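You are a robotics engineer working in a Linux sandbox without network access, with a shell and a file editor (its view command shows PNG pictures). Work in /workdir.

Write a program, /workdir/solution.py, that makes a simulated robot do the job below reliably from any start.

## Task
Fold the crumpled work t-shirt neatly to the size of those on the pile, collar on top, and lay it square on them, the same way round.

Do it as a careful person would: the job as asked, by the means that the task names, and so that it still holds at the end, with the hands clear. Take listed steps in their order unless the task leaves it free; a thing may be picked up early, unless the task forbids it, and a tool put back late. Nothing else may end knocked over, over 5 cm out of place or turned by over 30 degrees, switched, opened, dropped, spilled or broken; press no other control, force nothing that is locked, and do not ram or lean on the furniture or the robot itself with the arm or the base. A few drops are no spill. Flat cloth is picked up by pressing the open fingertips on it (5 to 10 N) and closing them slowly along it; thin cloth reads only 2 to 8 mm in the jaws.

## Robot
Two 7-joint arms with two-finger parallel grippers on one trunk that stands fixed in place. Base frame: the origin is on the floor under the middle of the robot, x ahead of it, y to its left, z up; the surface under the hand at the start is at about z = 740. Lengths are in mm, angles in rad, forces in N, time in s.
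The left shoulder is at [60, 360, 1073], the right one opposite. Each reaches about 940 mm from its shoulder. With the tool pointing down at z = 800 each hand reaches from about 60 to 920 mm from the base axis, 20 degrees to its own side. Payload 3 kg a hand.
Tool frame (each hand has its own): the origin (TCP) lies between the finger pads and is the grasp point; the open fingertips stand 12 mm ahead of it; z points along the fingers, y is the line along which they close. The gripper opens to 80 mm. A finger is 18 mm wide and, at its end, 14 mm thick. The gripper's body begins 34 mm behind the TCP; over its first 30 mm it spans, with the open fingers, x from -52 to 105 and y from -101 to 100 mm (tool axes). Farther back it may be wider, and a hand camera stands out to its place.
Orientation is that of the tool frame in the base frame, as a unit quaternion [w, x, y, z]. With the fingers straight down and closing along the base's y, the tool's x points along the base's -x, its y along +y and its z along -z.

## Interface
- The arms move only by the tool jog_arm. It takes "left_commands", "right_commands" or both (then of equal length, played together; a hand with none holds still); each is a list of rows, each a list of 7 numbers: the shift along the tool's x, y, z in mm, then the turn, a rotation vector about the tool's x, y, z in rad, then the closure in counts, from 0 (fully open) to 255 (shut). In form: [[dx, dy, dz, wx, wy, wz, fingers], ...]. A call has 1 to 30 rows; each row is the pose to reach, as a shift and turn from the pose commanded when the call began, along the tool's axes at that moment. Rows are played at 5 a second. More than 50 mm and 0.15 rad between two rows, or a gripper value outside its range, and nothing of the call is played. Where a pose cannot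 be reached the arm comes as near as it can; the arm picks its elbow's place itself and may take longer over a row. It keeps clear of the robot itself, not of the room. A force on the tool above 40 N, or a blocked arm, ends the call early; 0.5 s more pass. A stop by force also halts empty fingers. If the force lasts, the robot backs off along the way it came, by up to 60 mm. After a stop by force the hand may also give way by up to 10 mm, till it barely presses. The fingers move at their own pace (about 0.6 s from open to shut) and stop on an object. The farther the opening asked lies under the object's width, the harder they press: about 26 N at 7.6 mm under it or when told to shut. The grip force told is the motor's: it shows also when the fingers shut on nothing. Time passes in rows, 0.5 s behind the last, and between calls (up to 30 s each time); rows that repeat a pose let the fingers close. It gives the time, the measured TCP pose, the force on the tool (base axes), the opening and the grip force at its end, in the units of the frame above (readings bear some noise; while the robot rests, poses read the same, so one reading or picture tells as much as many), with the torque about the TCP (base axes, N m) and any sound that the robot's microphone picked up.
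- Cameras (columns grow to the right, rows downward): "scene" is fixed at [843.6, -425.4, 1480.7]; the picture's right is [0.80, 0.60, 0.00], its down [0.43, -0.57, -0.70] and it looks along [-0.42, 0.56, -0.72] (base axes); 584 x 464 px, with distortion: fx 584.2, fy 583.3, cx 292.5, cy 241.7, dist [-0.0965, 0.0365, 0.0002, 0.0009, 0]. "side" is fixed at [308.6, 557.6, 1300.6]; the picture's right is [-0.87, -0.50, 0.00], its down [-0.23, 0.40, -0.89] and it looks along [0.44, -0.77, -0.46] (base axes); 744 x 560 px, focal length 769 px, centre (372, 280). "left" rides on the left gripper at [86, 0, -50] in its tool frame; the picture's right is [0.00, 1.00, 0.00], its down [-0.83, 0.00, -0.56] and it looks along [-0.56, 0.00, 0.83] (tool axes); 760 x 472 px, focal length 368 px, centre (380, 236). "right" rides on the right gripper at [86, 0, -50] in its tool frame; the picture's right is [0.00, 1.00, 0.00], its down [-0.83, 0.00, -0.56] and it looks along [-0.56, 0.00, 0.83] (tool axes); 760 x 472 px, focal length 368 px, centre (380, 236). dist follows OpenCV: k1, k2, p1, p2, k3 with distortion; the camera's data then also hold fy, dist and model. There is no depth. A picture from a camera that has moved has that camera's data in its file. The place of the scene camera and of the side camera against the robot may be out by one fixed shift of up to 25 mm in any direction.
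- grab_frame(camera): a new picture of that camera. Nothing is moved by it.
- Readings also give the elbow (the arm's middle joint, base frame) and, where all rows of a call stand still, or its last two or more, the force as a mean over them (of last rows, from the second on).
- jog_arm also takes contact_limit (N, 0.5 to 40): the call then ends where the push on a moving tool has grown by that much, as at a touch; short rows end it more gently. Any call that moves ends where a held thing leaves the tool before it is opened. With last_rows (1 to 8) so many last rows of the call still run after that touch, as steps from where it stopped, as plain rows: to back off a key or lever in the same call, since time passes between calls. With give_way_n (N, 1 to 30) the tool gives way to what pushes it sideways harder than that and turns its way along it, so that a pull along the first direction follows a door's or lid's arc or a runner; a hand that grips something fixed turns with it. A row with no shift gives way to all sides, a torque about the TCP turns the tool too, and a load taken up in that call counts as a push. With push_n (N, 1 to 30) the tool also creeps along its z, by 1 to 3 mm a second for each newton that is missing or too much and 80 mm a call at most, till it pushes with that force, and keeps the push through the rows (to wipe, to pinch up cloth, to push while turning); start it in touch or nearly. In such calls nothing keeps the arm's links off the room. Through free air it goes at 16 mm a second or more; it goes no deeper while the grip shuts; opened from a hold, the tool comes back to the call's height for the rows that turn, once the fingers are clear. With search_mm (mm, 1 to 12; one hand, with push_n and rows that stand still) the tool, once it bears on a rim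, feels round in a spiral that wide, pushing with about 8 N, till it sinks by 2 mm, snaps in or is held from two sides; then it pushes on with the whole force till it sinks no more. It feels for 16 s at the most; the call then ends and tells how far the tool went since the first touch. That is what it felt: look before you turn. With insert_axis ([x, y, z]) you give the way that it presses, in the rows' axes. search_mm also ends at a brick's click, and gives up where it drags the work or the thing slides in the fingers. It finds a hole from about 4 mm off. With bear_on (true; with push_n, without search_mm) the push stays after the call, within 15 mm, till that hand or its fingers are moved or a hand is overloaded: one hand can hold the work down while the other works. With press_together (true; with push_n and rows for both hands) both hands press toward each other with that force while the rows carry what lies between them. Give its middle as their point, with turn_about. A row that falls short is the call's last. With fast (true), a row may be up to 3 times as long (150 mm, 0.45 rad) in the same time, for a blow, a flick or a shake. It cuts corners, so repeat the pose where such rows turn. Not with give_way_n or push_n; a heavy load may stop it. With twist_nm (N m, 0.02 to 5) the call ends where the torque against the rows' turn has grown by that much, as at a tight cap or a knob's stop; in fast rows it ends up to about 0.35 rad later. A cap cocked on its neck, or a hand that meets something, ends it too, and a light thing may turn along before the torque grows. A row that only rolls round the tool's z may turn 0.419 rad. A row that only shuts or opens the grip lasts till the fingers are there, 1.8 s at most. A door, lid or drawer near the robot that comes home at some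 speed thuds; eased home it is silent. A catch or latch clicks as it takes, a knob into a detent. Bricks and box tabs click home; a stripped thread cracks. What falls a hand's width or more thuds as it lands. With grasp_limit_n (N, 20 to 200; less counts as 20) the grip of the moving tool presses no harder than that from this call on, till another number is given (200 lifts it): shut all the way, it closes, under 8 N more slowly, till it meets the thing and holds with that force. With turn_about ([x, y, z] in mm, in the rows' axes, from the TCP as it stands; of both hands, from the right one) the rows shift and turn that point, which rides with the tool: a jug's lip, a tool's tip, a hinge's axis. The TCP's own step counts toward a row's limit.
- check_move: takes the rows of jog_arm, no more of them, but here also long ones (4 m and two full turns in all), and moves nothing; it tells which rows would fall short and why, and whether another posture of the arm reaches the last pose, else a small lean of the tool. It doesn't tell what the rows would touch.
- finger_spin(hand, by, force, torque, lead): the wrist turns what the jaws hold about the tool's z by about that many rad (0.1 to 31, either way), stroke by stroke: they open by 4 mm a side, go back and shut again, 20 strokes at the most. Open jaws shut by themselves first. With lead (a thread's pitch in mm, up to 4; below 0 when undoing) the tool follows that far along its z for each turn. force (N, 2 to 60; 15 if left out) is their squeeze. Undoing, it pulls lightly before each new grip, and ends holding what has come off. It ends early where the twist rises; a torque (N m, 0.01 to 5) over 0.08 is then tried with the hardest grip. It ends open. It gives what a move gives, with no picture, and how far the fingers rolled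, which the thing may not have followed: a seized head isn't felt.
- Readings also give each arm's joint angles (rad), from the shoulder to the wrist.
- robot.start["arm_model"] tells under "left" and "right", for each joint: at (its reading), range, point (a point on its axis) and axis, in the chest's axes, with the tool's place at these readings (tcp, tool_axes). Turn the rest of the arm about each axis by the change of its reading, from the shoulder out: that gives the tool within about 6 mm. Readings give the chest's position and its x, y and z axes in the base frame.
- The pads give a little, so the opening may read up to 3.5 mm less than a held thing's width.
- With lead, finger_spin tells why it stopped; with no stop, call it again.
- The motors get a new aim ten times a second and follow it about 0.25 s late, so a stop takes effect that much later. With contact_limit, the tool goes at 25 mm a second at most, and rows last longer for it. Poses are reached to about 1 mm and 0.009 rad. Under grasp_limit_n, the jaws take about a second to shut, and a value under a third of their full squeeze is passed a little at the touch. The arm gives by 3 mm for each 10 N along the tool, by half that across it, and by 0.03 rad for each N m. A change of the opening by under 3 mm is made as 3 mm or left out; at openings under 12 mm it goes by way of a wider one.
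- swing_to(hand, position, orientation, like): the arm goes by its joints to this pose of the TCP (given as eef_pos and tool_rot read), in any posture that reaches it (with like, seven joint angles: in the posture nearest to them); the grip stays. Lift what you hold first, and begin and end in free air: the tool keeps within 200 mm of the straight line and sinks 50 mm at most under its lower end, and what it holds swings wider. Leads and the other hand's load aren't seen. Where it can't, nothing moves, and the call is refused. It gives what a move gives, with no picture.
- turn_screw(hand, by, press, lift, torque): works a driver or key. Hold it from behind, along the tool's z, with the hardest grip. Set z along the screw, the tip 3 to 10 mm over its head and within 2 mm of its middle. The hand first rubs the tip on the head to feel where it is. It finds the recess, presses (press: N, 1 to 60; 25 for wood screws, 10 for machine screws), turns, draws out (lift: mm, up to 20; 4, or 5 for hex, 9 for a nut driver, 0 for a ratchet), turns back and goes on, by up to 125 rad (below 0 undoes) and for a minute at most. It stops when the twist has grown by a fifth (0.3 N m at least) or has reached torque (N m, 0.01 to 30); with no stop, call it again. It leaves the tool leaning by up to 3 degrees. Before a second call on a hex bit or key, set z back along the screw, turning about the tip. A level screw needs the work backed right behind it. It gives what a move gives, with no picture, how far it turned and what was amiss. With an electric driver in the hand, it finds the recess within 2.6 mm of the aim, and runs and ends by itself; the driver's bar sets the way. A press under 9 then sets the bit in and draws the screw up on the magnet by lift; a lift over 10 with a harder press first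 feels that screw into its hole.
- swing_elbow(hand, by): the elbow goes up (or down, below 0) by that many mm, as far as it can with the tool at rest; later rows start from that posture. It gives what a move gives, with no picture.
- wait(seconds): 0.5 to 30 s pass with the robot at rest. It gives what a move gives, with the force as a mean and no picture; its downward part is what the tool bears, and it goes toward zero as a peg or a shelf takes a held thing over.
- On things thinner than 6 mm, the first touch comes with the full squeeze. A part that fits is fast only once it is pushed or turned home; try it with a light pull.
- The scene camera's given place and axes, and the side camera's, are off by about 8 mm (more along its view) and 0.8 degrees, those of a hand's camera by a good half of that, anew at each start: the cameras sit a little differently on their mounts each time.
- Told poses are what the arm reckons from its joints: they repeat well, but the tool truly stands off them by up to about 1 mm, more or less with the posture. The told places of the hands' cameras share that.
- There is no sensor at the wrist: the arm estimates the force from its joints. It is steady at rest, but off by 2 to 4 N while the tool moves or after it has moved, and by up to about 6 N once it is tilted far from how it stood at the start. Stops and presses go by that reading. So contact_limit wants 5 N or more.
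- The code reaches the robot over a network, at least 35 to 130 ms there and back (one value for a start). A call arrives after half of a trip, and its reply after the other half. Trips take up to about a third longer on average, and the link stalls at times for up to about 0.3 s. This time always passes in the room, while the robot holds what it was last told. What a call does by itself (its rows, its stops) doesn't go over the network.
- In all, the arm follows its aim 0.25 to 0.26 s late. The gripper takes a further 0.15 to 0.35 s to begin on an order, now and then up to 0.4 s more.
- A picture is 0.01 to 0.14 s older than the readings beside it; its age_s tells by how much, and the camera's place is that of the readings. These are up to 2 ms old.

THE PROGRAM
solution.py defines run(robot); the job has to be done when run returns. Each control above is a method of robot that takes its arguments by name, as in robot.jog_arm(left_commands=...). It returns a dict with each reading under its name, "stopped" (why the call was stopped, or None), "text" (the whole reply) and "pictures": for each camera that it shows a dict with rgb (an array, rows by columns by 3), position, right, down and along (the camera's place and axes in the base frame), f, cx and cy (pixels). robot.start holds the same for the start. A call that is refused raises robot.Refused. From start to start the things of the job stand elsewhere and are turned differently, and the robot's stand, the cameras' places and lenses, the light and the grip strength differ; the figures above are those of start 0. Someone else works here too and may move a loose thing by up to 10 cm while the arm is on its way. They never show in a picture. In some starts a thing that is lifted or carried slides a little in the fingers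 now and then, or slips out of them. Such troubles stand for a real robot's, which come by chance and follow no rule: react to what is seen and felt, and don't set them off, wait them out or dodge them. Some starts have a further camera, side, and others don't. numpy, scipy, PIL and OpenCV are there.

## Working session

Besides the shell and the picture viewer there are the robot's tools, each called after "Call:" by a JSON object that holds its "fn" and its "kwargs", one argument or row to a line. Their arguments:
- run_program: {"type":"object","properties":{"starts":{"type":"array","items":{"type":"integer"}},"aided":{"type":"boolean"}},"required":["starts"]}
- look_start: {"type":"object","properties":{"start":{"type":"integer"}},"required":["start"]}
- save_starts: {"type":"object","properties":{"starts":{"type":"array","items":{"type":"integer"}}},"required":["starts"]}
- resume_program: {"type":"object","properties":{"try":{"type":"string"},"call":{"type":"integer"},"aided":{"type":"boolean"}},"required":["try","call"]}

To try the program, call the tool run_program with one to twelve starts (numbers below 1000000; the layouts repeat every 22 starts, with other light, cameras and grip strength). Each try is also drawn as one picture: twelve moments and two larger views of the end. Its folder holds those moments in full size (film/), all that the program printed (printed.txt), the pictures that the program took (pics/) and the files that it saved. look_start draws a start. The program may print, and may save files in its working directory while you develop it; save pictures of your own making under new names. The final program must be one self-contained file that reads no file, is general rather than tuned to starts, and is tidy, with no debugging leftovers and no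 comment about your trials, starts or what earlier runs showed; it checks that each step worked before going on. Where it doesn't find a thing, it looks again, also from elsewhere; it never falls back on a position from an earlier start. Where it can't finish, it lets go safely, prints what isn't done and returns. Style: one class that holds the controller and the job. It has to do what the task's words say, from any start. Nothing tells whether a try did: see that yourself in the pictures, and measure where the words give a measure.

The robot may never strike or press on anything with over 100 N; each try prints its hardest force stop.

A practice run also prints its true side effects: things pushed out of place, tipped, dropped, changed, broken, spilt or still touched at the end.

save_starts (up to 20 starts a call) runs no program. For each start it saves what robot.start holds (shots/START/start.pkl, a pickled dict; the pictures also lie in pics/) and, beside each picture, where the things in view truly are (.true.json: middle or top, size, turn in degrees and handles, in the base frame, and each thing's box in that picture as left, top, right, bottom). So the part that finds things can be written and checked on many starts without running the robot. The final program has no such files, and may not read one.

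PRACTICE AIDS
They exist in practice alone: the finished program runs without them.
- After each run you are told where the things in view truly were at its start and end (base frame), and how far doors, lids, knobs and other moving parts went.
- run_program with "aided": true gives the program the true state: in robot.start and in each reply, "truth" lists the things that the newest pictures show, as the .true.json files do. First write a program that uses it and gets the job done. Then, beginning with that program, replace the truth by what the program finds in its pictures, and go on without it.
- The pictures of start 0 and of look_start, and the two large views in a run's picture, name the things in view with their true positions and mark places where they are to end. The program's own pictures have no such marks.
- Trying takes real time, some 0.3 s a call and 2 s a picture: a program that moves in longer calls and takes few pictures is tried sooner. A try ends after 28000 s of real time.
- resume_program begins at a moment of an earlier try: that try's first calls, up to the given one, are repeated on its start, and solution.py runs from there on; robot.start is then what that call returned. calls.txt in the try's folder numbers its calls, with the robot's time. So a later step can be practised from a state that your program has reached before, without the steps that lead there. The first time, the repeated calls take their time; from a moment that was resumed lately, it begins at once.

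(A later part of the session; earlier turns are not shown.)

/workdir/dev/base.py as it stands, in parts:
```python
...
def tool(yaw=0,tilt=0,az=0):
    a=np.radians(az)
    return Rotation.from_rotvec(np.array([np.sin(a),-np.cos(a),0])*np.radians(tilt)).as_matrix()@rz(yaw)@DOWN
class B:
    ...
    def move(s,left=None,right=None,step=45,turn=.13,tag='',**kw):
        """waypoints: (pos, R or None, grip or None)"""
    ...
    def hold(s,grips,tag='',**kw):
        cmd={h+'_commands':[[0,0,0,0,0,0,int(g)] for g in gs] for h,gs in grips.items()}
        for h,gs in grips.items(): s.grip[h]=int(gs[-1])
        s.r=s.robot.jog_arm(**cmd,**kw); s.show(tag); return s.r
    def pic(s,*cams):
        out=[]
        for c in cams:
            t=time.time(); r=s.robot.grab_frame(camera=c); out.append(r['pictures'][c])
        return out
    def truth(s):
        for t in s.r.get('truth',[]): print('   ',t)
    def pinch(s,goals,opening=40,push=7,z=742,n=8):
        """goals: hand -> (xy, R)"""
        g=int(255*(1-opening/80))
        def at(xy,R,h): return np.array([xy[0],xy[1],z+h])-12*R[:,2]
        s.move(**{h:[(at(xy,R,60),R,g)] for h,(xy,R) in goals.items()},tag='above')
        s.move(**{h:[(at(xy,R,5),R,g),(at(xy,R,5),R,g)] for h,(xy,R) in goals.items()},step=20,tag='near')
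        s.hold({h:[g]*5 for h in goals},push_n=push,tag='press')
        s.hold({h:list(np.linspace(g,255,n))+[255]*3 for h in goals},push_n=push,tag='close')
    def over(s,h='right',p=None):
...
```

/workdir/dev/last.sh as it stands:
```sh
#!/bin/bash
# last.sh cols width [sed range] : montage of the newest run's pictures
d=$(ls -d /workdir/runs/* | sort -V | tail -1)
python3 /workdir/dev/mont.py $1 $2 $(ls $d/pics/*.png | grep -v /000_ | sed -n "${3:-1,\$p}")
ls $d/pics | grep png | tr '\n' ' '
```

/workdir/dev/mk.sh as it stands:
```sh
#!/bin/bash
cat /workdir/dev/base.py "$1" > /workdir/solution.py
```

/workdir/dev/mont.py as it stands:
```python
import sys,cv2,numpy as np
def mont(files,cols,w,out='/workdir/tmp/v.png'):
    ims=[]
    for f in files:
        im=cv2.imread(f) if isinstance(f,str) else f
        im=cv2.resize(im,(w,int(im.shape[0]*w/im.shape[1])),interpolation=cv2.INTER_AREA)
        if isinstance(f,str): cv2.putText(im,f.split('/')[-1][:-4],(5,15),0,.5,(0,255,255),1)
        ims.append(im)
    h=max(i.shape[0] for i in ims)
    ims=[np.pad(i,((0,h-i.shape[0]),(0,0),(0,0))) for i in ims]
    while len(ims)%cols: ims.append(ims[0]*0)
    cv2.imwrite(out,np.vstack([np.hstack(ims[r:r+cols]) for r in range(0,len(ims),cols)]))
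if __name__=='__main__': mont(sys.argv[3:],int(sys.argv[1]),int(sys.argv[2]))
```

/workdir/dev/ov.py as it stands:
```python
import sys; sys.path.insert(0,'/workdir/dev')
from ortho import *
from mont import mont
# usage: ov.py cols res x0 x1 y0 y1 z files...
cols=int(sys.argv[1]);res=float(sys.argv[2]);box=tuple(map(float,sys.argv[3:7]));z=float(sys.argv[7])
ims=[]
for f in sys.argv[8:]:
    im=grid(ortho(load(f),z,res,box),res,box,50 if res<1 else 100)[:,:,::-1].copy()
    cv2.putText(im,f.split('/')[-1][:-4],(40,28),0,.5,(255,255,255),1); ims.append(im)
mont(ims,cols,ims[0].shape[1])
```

```bash
cd /workdir; python3 - <<'E'
s=open('dev/base.py').read()
s=s.replace('''        s.move(**{h:[(at(xy,R,60),R,g)] for h,(xy,R) in goals.items()},tag='above')
        s.move(**{h:[(at(xy,R,5),R,g),(at(xy,R,5),R,g)] for h,(xy,R) in goals.items()},step=20,tag='near')
        s.hold({h:[g]*5 for h in goals},push_n=push,tag='press')
''','''        s.move(**{h:[(at(xy,R,70),R,g),(at(xy,R,35),R,g),(at(xy,R,15),R,g),(at(xy,R,clear),R,g)] for h,(xy,R) in goals.items()},tag='above')
        s.hold({h:[g]*4 for h in goals},push_n=push,tag='press')
''').replace("z=742,n=8)","z=742,n=5,clear=6)").replace("+[255]*3","+[255]*2")
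open('dev/base.py','w').write(s)
E
cat > dev/e5.py <<'E'
def run(robot):
    b=B(robot)
    b.move(left=([600,255,900],tool(-90)),right=([450,-300,1150],tool(0)),tag='up')
    b.pinch({'left':((603,255),tool(-90))},opening=50,clear=10)
    b.move(left=[([600,255,1000],),([580,200,1300],tool(-90,45,-20)),([560,150,1690],tool(-90,85,-20))],tag='lift')
    b.move(right=([450,-400,1150],tool(90,55,90)),tag='look')
    b.pic('right'); b.truth()
    b.move(left=[([560,120,1600],),([560,380,1380],tool(-90,60,0))],right=[([450,-300,1150],tool(70,20,90)),([560,-60,1100],tool(90,0))],tag='lay')
    b.pic('right','scene'); b.truth()
E
dev/mk.sh dev/e5.py
```

```text
(no output)
```

Call:
{"fn": "run_program", "kwargs": {
  "starts": [1],
  "aided": true
}}

```text
start 1: the program ran to its end; ended at 22 s after 10 calls; force stops 0; side effects: work tee is still touched; picture: runs/008_start1/film.png
truly, at the start (base frame, mm): blue work t-shirt middle [597.0, -1.0, 752.0], its own corners (two of the hem, then the upper outer ends) [[538.0, -256.0, 741.0], [691.0, -136.0, 742.0], [669.0, 151.0, 744.0], [567.0, -210.0, 741.0]], the middle of its top edge [706.0, 130.0, 742.0], 33% lying open
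truly, at the end (base frame, mm): blue work t-shirt middle [573.0, 365.0, 1104.0], its own corners (two of the hem, then the upper outer ends) [[527.0, 364.0, 754.0], [638.0, 268.0, 945.0], [611.0, 362.0, 1279.0], [573.0, 437.0, 855.0]], the middle of its top edge [655.0, 338.0, 1204.0], 7% lying open
[3.2 real 1] up stop=None l:[600.1, 254.9, 900.0] F[0.3, -1.0, -0.5] w80.0 r:[450.2, -300.2, 1149.7] F[0.4, -0.7, -0.2] w80.0
[4.7 real 4] above stop=None l:[602.6, 254.9, 764.7] F[-0.2, 0.5, 0.5] w50.1 r:[450.2, -299.9, 1150.1] F[-0.5, -0.7, 0.7] w80.0
[6.1 real 10] press stop=None l:[603.5, 254.9, 760.4] F[-0.6, 1.8, 4.7] w49.9 r:[450.1, -299.9, 1150.2] F[-0.2, -0.9, 0.5] w80.0
[9.4 real 28] close stop=None l:[603.9, 254.4, 760.1] F[0.4, 1.5, 6.5] w8.2 r:[449.9, -300.1, 1150.2] F[-0.1, -0.7, 0.6] w80.0
[14.4 real 56] lift stop=None l:[564.3, 148.2, 1686.4] F[-0.3, 1.2, -2.9] w6.9 r:[450.0, -300.0, 1150.2] F[-0.1, 0.5, 0.0] w80.0
[17.8 real 70] look stop=None l:[564.4, 148.7, 1685.6] F[-0.4, 0.3, -2.5] w6.9 r:[450.1, -399.4, 1149.5] F[-1.2, 1.0, 0.3] w80.0
    {'name': 'blue work t-shirt', 'centre': [584.0, 113.0, 1430.0], 'corners': [[699.0, 99.0, 1455.0], [573.0, 177.0, 1674.0], [479.0, 85.0, 1153.0], [667.0, 36.0, 1285.0]], 'top_z': 1705.0, 'own_corners': [[567.0, 92.0, 1084.0], [679.0, 42.0, 1286.0], [607.0, 118.0, 1603.0], [575.0, 172.0, 1172.0]], 'lies_open': 0.06, 'neck': [666.0, 103.0, 1527.0]}
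[21.5 real 88] lay stop=None l:[559.8, 379.5, 1380.7] F[-0.6, 1.4, -1.7] w6.8 r:[560.8, -60.7, 1099.3] F[-1.0, -0.2, -0.1] w80.0
    {'name': 'blue work t-shirt', 'centre': [573.0, 375.0, 1105.0], 'corners': [[676.0, 337.0, 1130.0], [605.0, 442.0, 913.0], [479.0, 437.0, 835.0], [545.0, 304.0, 915.0]], 'top_z': 1393.0, 'own_corners': [[531.0, 389.0, 756.0], [633.0, 286.0, 942.0], [610.0, 365.0, 1279.0], [569.0, 450.0, 857.0]], 'lies_open': 0.07, 'neck': [656.0, 350.0, 1202.0]}
```

```bash
cd /workdir; dev/last.sh 3 650
```

```text
000_left.png 000_right.png 000_scene.png 000_side.png 009_right.png 012_right.png 013_scene.png 
```

View /workdir/tmp/v.png

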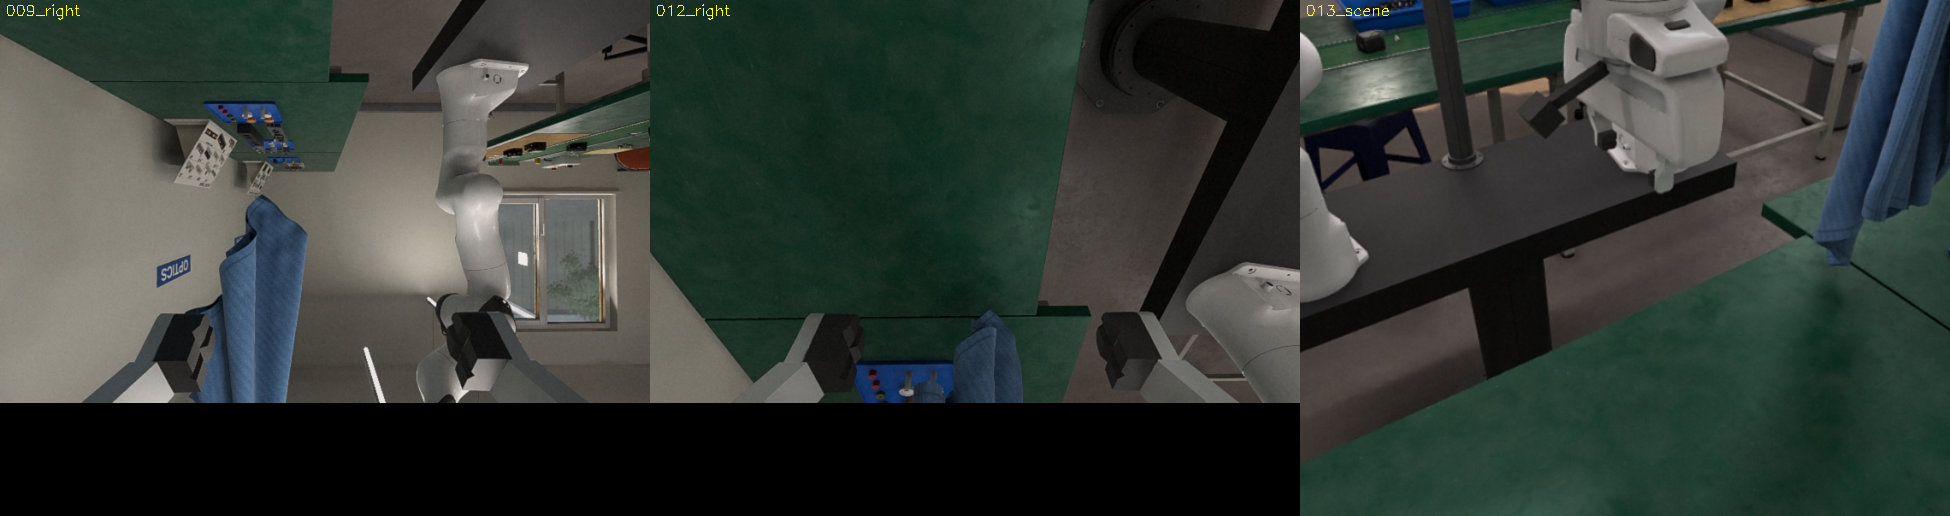

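```bash
cd /workdir; cat >> dev/base.py <<'E'
    def own(s):
        t=[t for t in s.r.get('truth',[]) if 'own_corners' in t]
        return np.array(t[0]['own_corners']) if t else None
    def tpic(s,*cams):
        for c in cams:
            r=s.robot.grab_frame(camera=c)
            t=[t for t in r.get('truth',[]) if 'own_corners' in t]
            if t: s.T=t[0]; s.C=np.array(t[0]['own_corners']); print('   truth',c,t[0]['own_corners'],t[0]['neck'],t[0]['lies_open'],t[0]['top_z'])
E
cat > dev/e6.py <<'E'
def run(robot):
    b=B(robot)
    b.move(left=([560,130,1420],tool(-90,60,-20)),right=([520,-150,1000],tool(90,0)),tag='back')
    b.move(left=[([560,130,1400],),([560,130,1380],),([560,130,1360],),([560,380,1150],tool(-90,45,0))],step=40,tag='lay')
    b.move(right=([540,60,950],tool(90,0)),tag='look')
    b.tpic('right','scene')
    c=b.C[0]
    b.pinch({'right':((c[0],c[1]+30),tool(90))},opening=40)
    b.move(right=([c[0],c[1]+30,830],),tag='lift')
    b.tpic('right')
E
dev/mk.sh dev/e6.py
```

```text
(no output)
```

Call:
{"fn": "resume_program", "kwargs": {
  "try": "008_start1",
  "call": 10,
  "aided": true
}}

```text
start 1: the program ran to its end; ended at 37 s after 10 calls; force stops 0; side effects: work tee is still touched; picture: runs/009_start1/film.png
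truly, at the start (base frame, mm): blue work t-shirt middle [597.0, -1.0, 752.0], its own corners (two of the hem, then the upper outer ends) [[538.0, -256.0, 741.0], [691.0, -136.0, 742.0], [669.0, 151.0, 744.0], [567.0, -210.0, 741.0]], the middle of its top edge [706.0, 130.0, 742.0], 33% lying open
truly, at the end (base frame, mm): blue work t-shirt middle [555.0, 315.0, 898.0], its own corners (two of the hem, then the upper outer ends) [[522.0, 76.0, 802.0], [602.0, 219.0, 742.0], [601.0, 357.0, 1041.0], [552.0, 263.0, 741.0]], the middle of its top edge [647.0, 348.0, 961.0], 12% lying open
[23.8 real 10] back stop=None l:[560.4, 129.1, 1419.5] F[-0.5, 0.6, -2.1] w6.8 r:[519.6, -150.9, 1000.5] F[0.5, 1.4, 0.0] w80.0
[26.7 real 25] lay stop=None l:[558.7, 379.5, 1149.6] F[-1.4, 0.6, -1.0] w6.4 r:[519.7, -151.2, 1000.4] F[1.2, -0.3, 0.0] w80.0
[28.3 real 32] look stop=None l:[558.0, 379.5, 1149.9] F[0.4, 0.8, -0.8] w6.4 r:[540.5, 59.7, 949.0] F[-0.5, 0.2, 0.1] w80.0
   truth right [[515.0, 75.0, 745.0], [602.0, 219.0, 742.0], [601.0, 357.0, 1041.0], [552.0, 263.0, 741.0]] [649.0, 350.0, 962.0] 0.13 1164.0
   truth scene [[515.0, 75.0, 745.0], [602.0, 219.0, 742.0], [601.0, 359.0, 1041.0], [552.0, 263.0, 741.0]] [648.0, 349.0, 962.0] 0.13 1164.0
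[30.4 real 42] above stop=None l:[558.1, 379.7, 1149.8] F[-1.0, 0.7, -1.8] w6.4 r:[515.5, 107.3, 760.5] F[-0.7, 0.9, 3.7] w40.3
[31.8 real 48] press stop=None l:[558.0, 379.7, 1149.9] F[-1.2, 0.8, -1.7] w6.4 r:[515.4, 106.7, 756.4] F[-1.3, -0.7, 3.8] w40.2
[35.5 real 62] close stop=None l:[558.0, 379.7, 1149.9] F[-1.1, 0.8, -1.8] w6.4 r:[517.0, 107.1, 755.8] F[1.3, -0.5, 7.2] w3.1
[36.6 real 67] lift stop=None l:[558.0, 379.6, 1149.9] F[-0.7, 0.4, -1.4] w6.4 r:[513.3, 104.3, 826.0] F[-0.7, -0.1, 0.5] w3.1
   truth right [[522.0, 76.0, 802.0], [602.0, 219.0, 742.0], [601.0, 357.0, 1041.0], [552.0, 263.0, 741.0]] [647.0, 348.0, 962.0] 0.12 1164.0
```

```bash
cd /workdir; dev/last.sh 3 650
```

```text
014_scene.png 019_right.png 020_scene.png 026_right.png 
```

View /workdir/tmp/v.png

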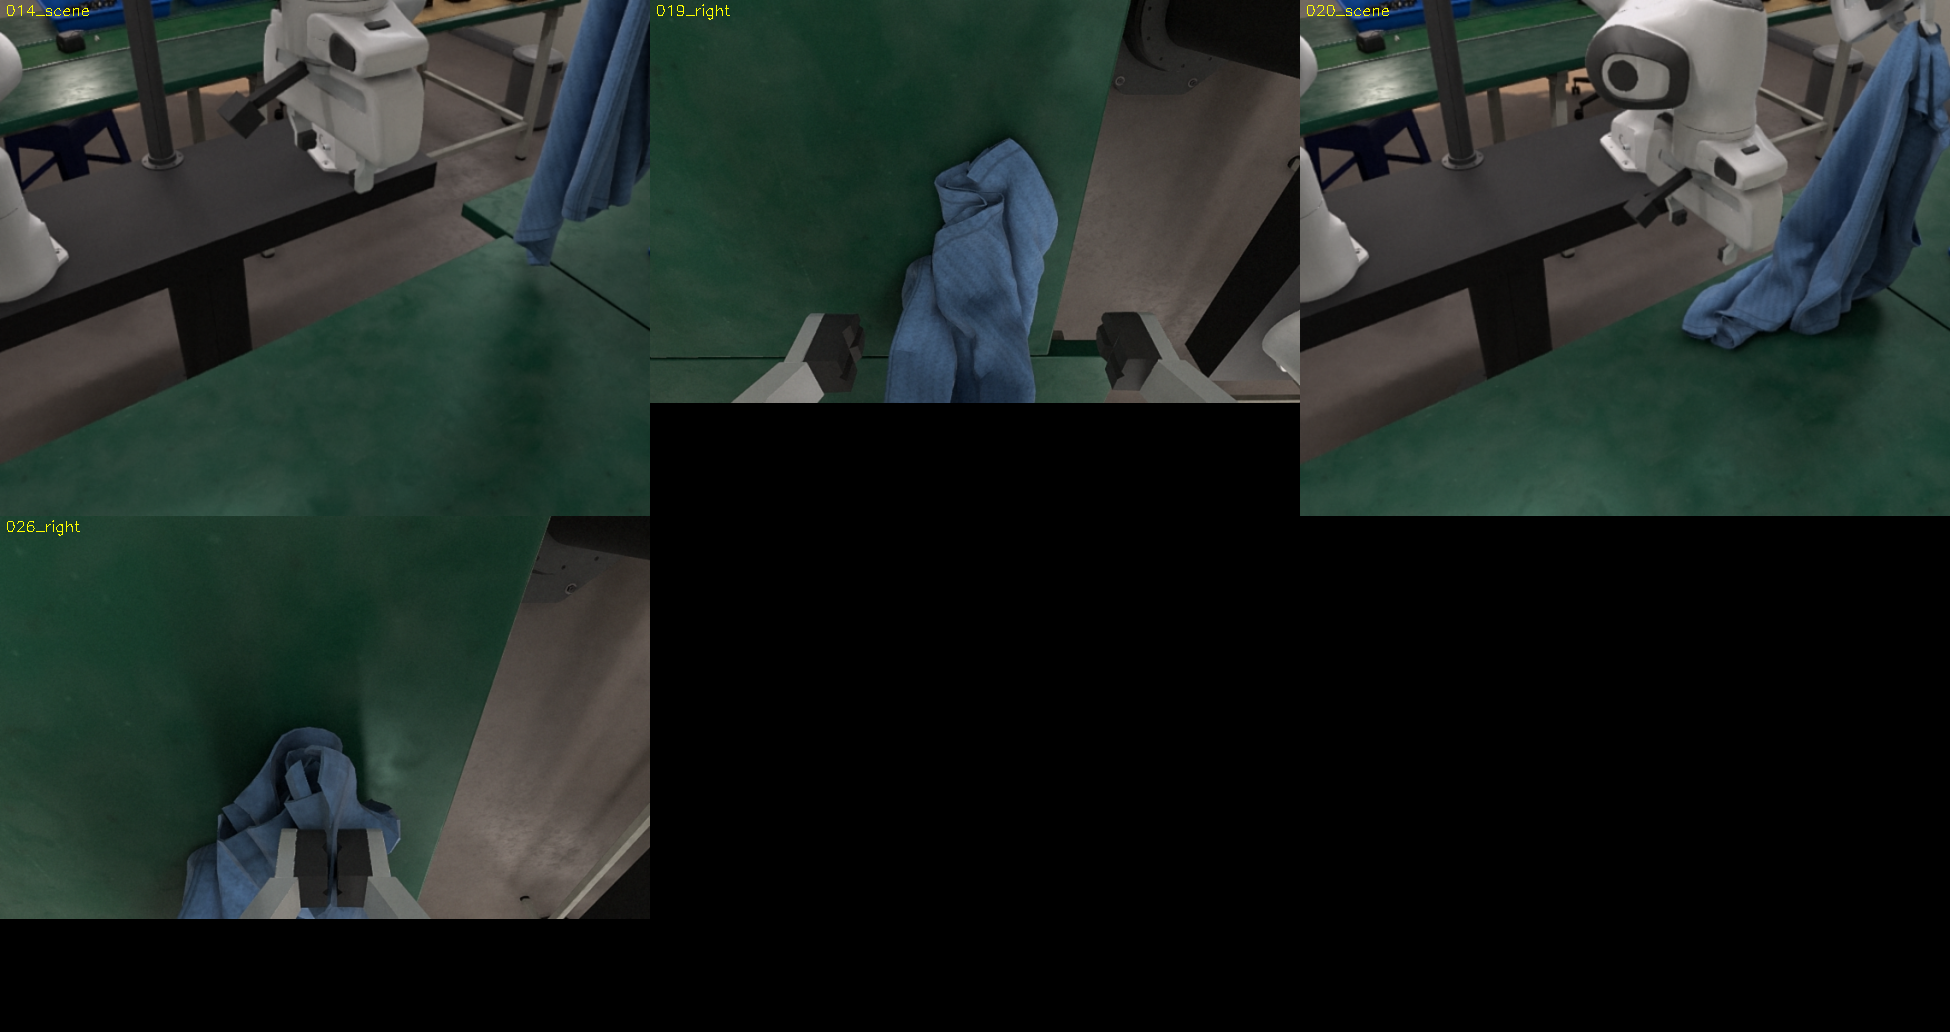

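```bash
cd /workdir; cat > dev/e7.py <<'E'
def run(robot):
    b=B(robot)
    b.move(left=([560,380,1150],None,0),right=([540,50,1000],),tag='open')
    b.move(left=[([500,450,1150],tool(-90,45,0)),([480,480,1150],tool(-90,45,-30)),([450,450,1100],tool(-90,55,-90))],
           right=[([560,0,1200],tool(90,20,20)),([570,-80,1450],tool(90,55,20)),([580,-120,1720],tool(90,88,20))],tag='lift')
    b.tpic('left','scene')
    low=b.C[np.argmin(b.C[:,2])]
    z=1720-(low[2]-740)-20
    b.move(right=[([560,30,z],tool(90,85,30)),([560,30,z-30]+np.array([0,-100,0]),),([560,-270,z-160],tool(90,75,10))],left=[([480,400,1100],tool(-90,30,-90)),([520,300,1050],tool(-90,0,-90)),([560,100,980],tool(-90,0,-90))],step=40,tag='lay')
    b.tpic('left','scene')
E
dev/mk.sh dev/e7.py
```

```text
(no output)
```

Call:
{"fn": "resume_program", "kwargs": {
  "try": "009_start1",
  "call": 20,
  "aided": true
}}

```text
start 1: the program ran to its end; ended at 47 s after 7 calls; force stops 0; side effects: work tee is still touched; picture: runs/010_start1/film.png
truly, at the start (base frame, mm): blue work t-shirt middle [597.0, -1.0, 752.0], its own corners (two of the hem, then the upper outer ends) [[538.0, -256.0, 741.0], [691.0, -136.0, 742.0], [669.0, 151.0, 744.0], [567.0, -210.0, 741.0]], the middle of its top edge [706.0, 130.0, 742.0], 33% lying open
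truly, at the end (base frame, mm): blue work t-shirt middle [575.0, -147.0, 901.0], its own corners (two of the hem, then the upper outer ends) [[584.0, -295.0, 1270.0], [561.0, -288.0, 873.0], [605.0, 77.0, 741.0], [558.0, -252.0, 760.0]], the middle of its top edge [481.0, -38.0, 742.0], 16% lying open
[38.3 real 12] open stop=None l:[560.2, 381.2, 1149.9] F[0.5, 0.7, 0.3] w79.7 r:[540.8, 49.7, 1000.3] F[-0.1, 0.3, -0.8] w3.1
[42.6 real 30] lift stop=None l:[450.3, 449.1, 1099.9] F[1.2, 0.0, -2.2] w79.7 r:[582.9, -120.4, 1719.6] F[-1.8, -1.3, -1.1] w3.1
   truth left [[614.0, -140.0, 1710.0], [577.0, -170.0, 1327.0], [640.0, -95.0, 998.0], [579.0, -126.0, 1212.0]] [543.0, -96.0, 1078.0] 0.06 1731.0
   truth scene [[614.0, -140.0, 1710.0], [578.0, -167.0, 1327.0], [638.0, -99.0, 999.0], [579.0, -126.0, 1213.0]] [544.0, -96.0, 1079.0] 0.06 1731.0
[47.3 real 60] lay stop=None l:[560.4, 100.1, 979.8] F[-0.2, 0.3, -1.1] w79.7 r:[558.6, -268.7, 1280.8] F[-1.6, -0.5, 0.1] w3.0
   truth left [[584.0, -295.0, 1271.0], [568.0, -285.0, 874.0], [605.0, 77.0, 741.0], [567.0, -258.0, 761.0]] [481.0, -38.0, 742.0] 0.16 1288.0
   truth scene [[584.0, -295.0, 1270.0], [565.0, -284.0, 874.0], [605.0, 77.0, 741.0], [561.0, -254.0, 761.0]] [481.0, -38.0, 742.0] 0.16 1287.0
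```

```bash
cd /workdir; dev/last.sh 3 650; cat runs/009_start1/calls.txt | tail -4
```

```text
028_right.png 032_left.png 033_scene.png 035_left.png 036_scene.png 17 31.8 s jog_arm
18 35.5 s jog_arm
19 36.6 s jog_arm
20 36.7 s grab_frame
```

View /workdir/tmp/v.png

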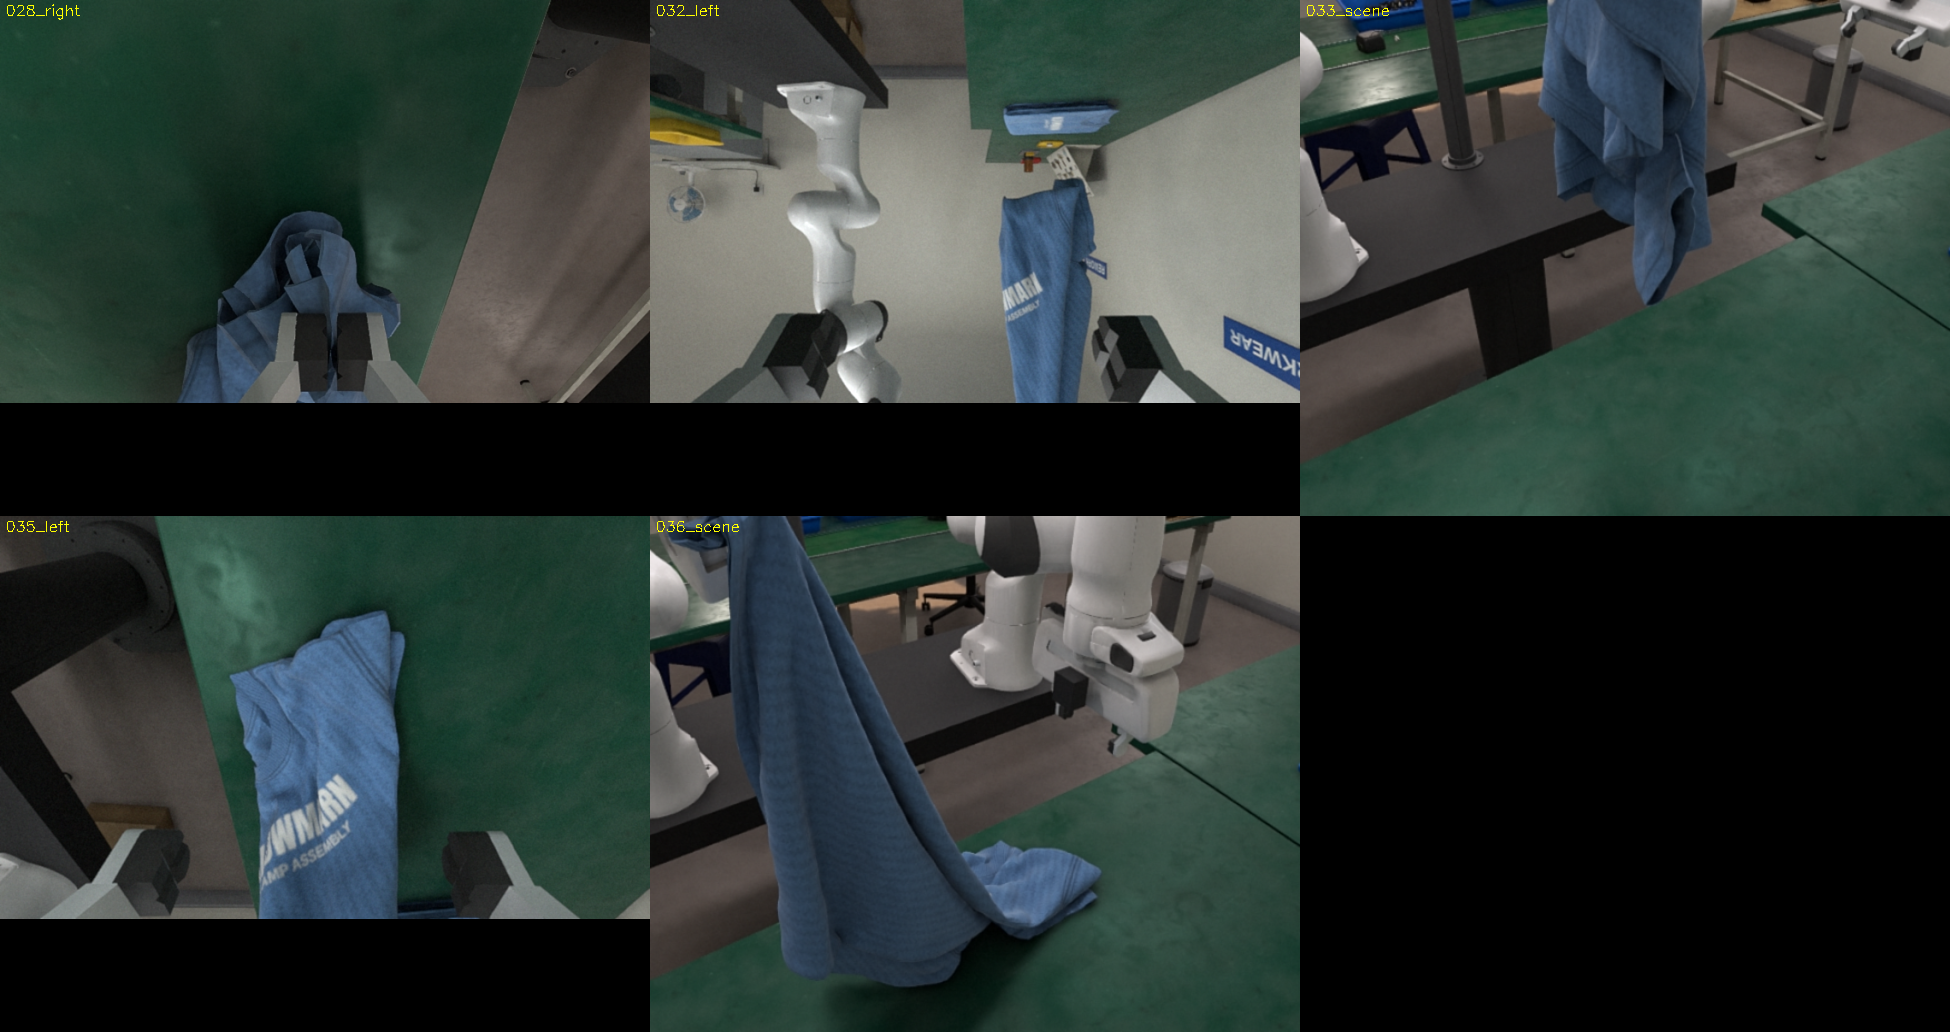

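```bash
cd /workdir; tail -3 runs/010_start1/calls.txt; cat > dev/e8.py <<'E'
def run(robot):
    b=B(robot)
    b.pinch({'left':((592,52),tool(-90))},opening=36)
    b.move(left=[([580,80,900],),([480,400,1300],tool(-90,30,-90))],right=[([540,-280,1280],),([480,-270,1300],tool(90,30,90))],tag='lift')
    b.tpic('scene','side')
    b.move(left=[([400,400,1250],),([400,400,1050],),([850,400,790],tool(-90,20,0)),([870,400,760],)],right=[([400,-270,1250],),([400,-270,1050],),([850,-270,790],tool(90,20,0)),([870,-270,760],)],tag='lay')
    b.move(left=[(None,None,150),(None,None,150),([850,400,850],),([500,400,1200],tool(0,-10))],right=[(None,None,150),(None,None,150),([850,-270,850],),([500,-100,1330],tool(0,-15))],tag='off')
    b.tpic('right','side')
E
dev/mk.sh dev/e8.py
```

```text
25 47.3 s jog_arm
26 47.4 s grab_frame
27 47.5 s grab_frame
```

Call:
{"fn": "resume_program", "kwargs": {
  "try": "010_start1",
  "call": 27,
  "aided": true
}}

```text
start 1: the program ran to its end; ended at 68 s after 10 calls; force stops 0; side effects: none; picture: runs/011_start1/film.png
truly, at the start (base frame, mm): blue work t-shirt middle [597.0, -1.0, 752.0], its own corners (two of the hem, then the upper outer ends) [[538.0, -256.0, 741.0], [691.0, -136.0, 742.0], [669.0, 151.0, 744.0], [567.0, -210.0, 741.0]], the middle of its top edge [706.0, 130.0, 742.0], 33% lying open
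truly, at the end (base frame, mm): blue work t-shirt middle [727.0, 114.0, 746.0], its own corners (two of the hem, then the upper outer ends) [[865.0, -301.0, 746.0], [512.0, -42.0, 742.0], [737.0, 467.0, 744.0], [472.0, 60.0, 751.0]], the middle of its top edge [686.0, 365.0, 745.0], 57% lying open
[49.4 real 10] above stop=None l:[592.9, 52.0, 761.1] F[0.2, -0.6, 2.8] w35.6 r:[559.0, -269.1, 1281.1] F[-0.4, 0.2, -0.1] w3.0
[50.8 real 17] press stop=None l:[593.0, 51.5, 759.3] F[-2.0, 0.7, 5.3] w35.8 r:[558.8, -269.1, 1281.2] F[-0.4, 0.2, 0.0] w3.0
[53.5 real 31] close stop=None l:[593.3, 51.5, 758.5] F[-1.6, 1.2, 7.0] w3.5 r:[558.8, -269.1, 1281.2] F[-0.3, 0.1, -0.3] w3.0
[58.3 real 57] lift stop=None l:[478.5, 399.1, 1296.2] F[-0.3, -0.8, -3.7] w3.4 r:[480.0, -268.5, 1300.3] F[-0.5, -0.3, 0.0] w2.9
   truth scene [[490.0, -279.0, 1262.0], [479.0, -51.0, 925.0], [507.0, 407.0, 1128.0], [453.0, 71.0, 892.0]] [464.0, 362.0, 1110.0] 0.14 1309.0
   truth side [[490.0, -280.0, 1262.0], [482.0, -52.0, 924.0], [509.0, 411.0, 1129.0], [457.0, 70.0, 892.0]] [465.0, 360.0, 1110.0] 0.13 1309.0
[63.4 real 88] lay stop=None l:[868.7, 399.1, 761.6] F[-0.6, -0.1, 0.7] w3.4 r:[868.5, -271.5, 761.7] F[-1.5, -0.7, 3.7] w2.9
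[68.3 real 101] off stop=None l:[498.8, 399.5, 1196.3] F[0.4, -0.6, -1.8] w33.5 r:[500.4, -98.6, 1324.4] F[0.9, -0.5, 0.1] w32.8
   truth right [[865.0, -301.0, 746.0], [512.0, -42.0, 742.0], [737.0, 467.0, 744.0], [472.0, 60.0, 751.0]] [686.0, 365.0, 745.0] 0.57 763.0
   truth side [[865.0, -301.0, 746.0], [512.0, -42.0, 742.0], [737.0, 467.0, 744.0], [472.0, 60.0, 751.0]] [686.0, 365.0, 745.0] 0.57 763.0
```

```bash
cd /workdir; dev/last.sh 2 760 '2,$p'
```

```text
038_scene.png 044_scene.png 045_side.png 049_right.png 050_side.png 
```

View /workdir/tmp/v.png

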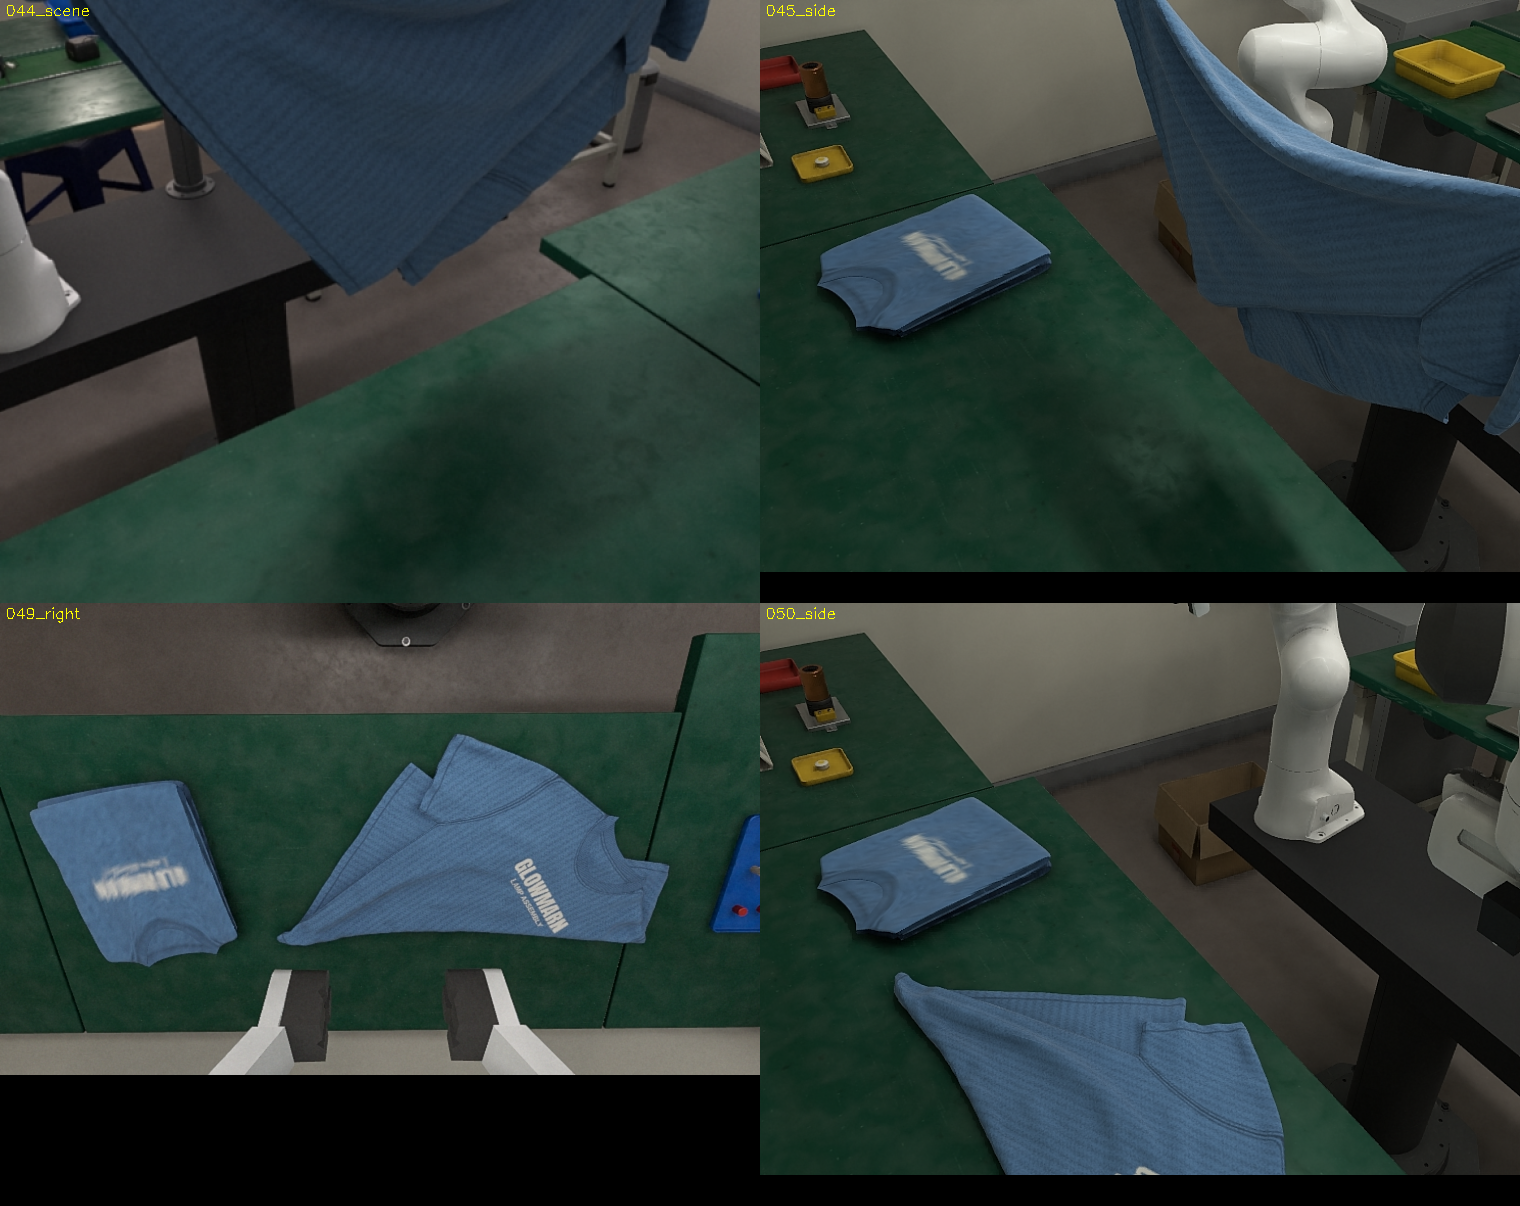

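```bash
cd /workdir; python3 dev/ov.py 1 0.9 400 1000 -750 550 742 runs/011_start1/pics/049_right.png; tail -2 runs/011_start1/calls.txt
```

```text
36 68.4 s grab_frame
37 68.5 s grab_frame
```

View /workdir/tmp/v.png

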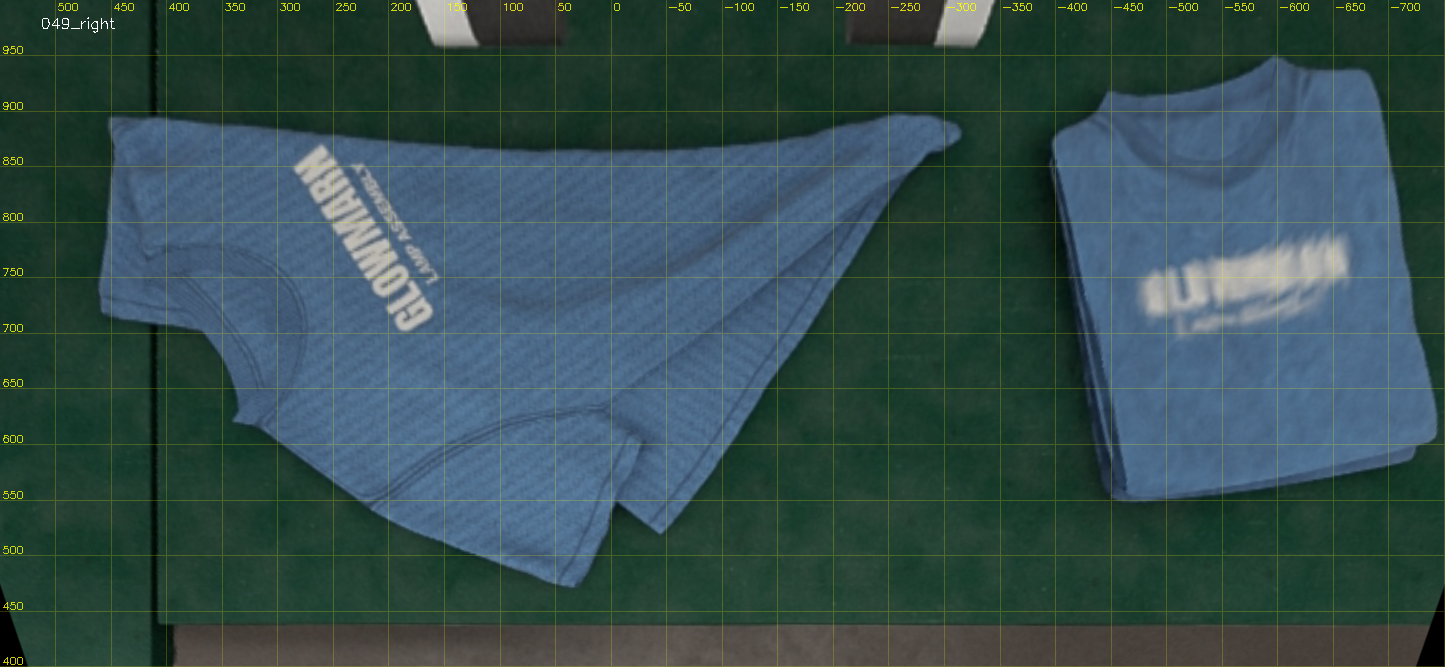

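```bash
cd /workdir; cat > dev/e9.py <<'E'
def run(robot):
    b=B(robot)
    b.move(left=([560,210,950],tool(-45),140),right=([800,-270,950],tool(0,5),140),tag='pre')
    b.pinch({'left':((566,212),tool(-20)),'right':((868,-268),tool(0,10))},opening=36)
    b.move(left=[([570,230,850],),([560,370,1150],tool(-90,20,-90)),([450,370,1300],tool(-90,30,-90))],right=[([850,-260,850],),([600,-200,1150],tool(60,20,90)),([450,-200,1300],tool(90,30,90))],tag='lift')
    b.tpic('scene','side')
    b.move(left=[([380,370,1250],),([380,370,1100],),([880,370,790],tool(-90,20,0)),([900,370,760],)],right=[([380,-200,1250],),([380,-200,1100],),([880,-200,790],tool(90,20,0)),([900,-200,760],)],tag='lay')
    b.move(left=[(None,None,150),(None,None,150),([880,370,850],),([500,400,1200],tool(0,-10),0)],right=[(None,None,150),(None,None,150),([880,-200,850],),([500,-50,1330],tool(0,-15),0)],tag='off')
    b.tpic('right','side')
E
dev/mk.sh dev/e9.py
```

```text
(no output)
```

Call:
{"fn": "resume_program", "kwargs": {
  "try": "011_start1",
  "call": 37,
  "aided": true
}}

```text
start 1: the program ran to its end; ended at 103 s after 11 calls; force stops 0; side effects: none; picture: runs/012_start1/film.png
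truly, at the start (base frame, mm): blue work t-shirt middle [597.0, -1.0, 752.0], its own corners (two of the hem, then the upper outer ends) [[538.0, -256.0, 741.0], [691.0, -136.0, 742.0], [669.0, 151.0, 744.0], [567.0, -210.0, 741.0]], the middle of its top edge [706.0, 130.0, 742.0], 33% lying open
truly, at the end (base frame, mm): blue work t-shirt middle [673.0, 124.0, 743.0], its own corners (two of the hem, then the upper outer ends) [[890.0, -237.0, 744.0], [451.0, -211.0, 742.0], [410.0, 329.0, 679.0], [759.0, 270.0, 755.0]], the middle of its top edge [720.0, 414.0, 742.0], 86% lying open
[71.4 real 2] pre stop=None l:[560.1, 209.7, 950.6] F[0.1, 0.6, 0.2] w36.5 r:[798.9, -269.2, 950.1] F[-0.8, 0.1, 1.0] w35.8
[73.4 real 6] above stop=None l:[566.2, 213.4, 759.9] F[0.1, 0.5, -1.2] w36.5 r:[867.6, -269.4, 760.1] F[0.1, -0.2, 4.3] w35.8
[75.5 real 16] press stop=None l:[566.3, 213.4, 754.7] F[-0.7, 0.5, 7.6] w35.5 r:[868.0, -269.7, 758.9] F[0.6, 0.9, 5.6] w35.8
[83.4 real 54] close stop=None l:[567.0, 213.1, 754.7] F[-0.4, -1.4, 7.9] w2.1 r:[869.5, -269.5, 758.6] F[0.4, 1.8, 6.9] w2.1
[88.3 real 74] lift stop=None l:[450.1, 370.7, 1296.5] F[0.8, -1.4, -2.5] w2.0 r:[452.7, -197.1, 1297.1] F[-1.2, 0.9, 0.6] w2.1
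   truth scene [[472.0, -215.0, 1264.0], [495.0, -182.0, 831.0], [499.0, 322.0, 759.0], [400.0, 270.0, 1148.0]] [449.0, 404.0, 1101.0] 0.14 1294.0
   truth side [[472.0, -215.0, 1263.0], [496.0, -182.0, 831.0], [500.0, 322.0, 759.0], [399.0, 270.0, 1148.0]] [447.0, 403.0, 1101.0] 0.14 1294.0
[95.8 real 113] lay stop=None l:[899.3, 370.2, 762.7] F[-4.1, -0.5, 4.8] w2.0 r:[901.1, -199.3, 761.4] F[-1.2, 2.1, 2.3] w2.1
[102.5 real 136] off stop=None l:[498.5, 400.6, 1194.3] F[0.1, -0.1, -0.2] w80.0 r:[498.5, -51.0, 1328.9] F[-1.6, -0.2, 0.0] w80.0
   truth right [[890.0, -237.0, 744.0], [451.0, -211.0, 742.0], [410.0, 329.0, 679.0], [759.0, 270.0, 755.0]] [720.0, 414.0, 742.0] 0.86 776.0
   truth side [[890.0, -237.0, 744.0], [451.0, -211.0, 742.0], [410.0, 329.0, 679.0], [759.0, 270.0, 755.0]] [720.0, 414.0, 742.0] 0.86 776.0
```

```bash
cd /workdir; dev/last.sh 2 760 '2,$p'
```

```text
053_side.png 061_scene.png 062_side.png 067_right.png 068_side.png 
```

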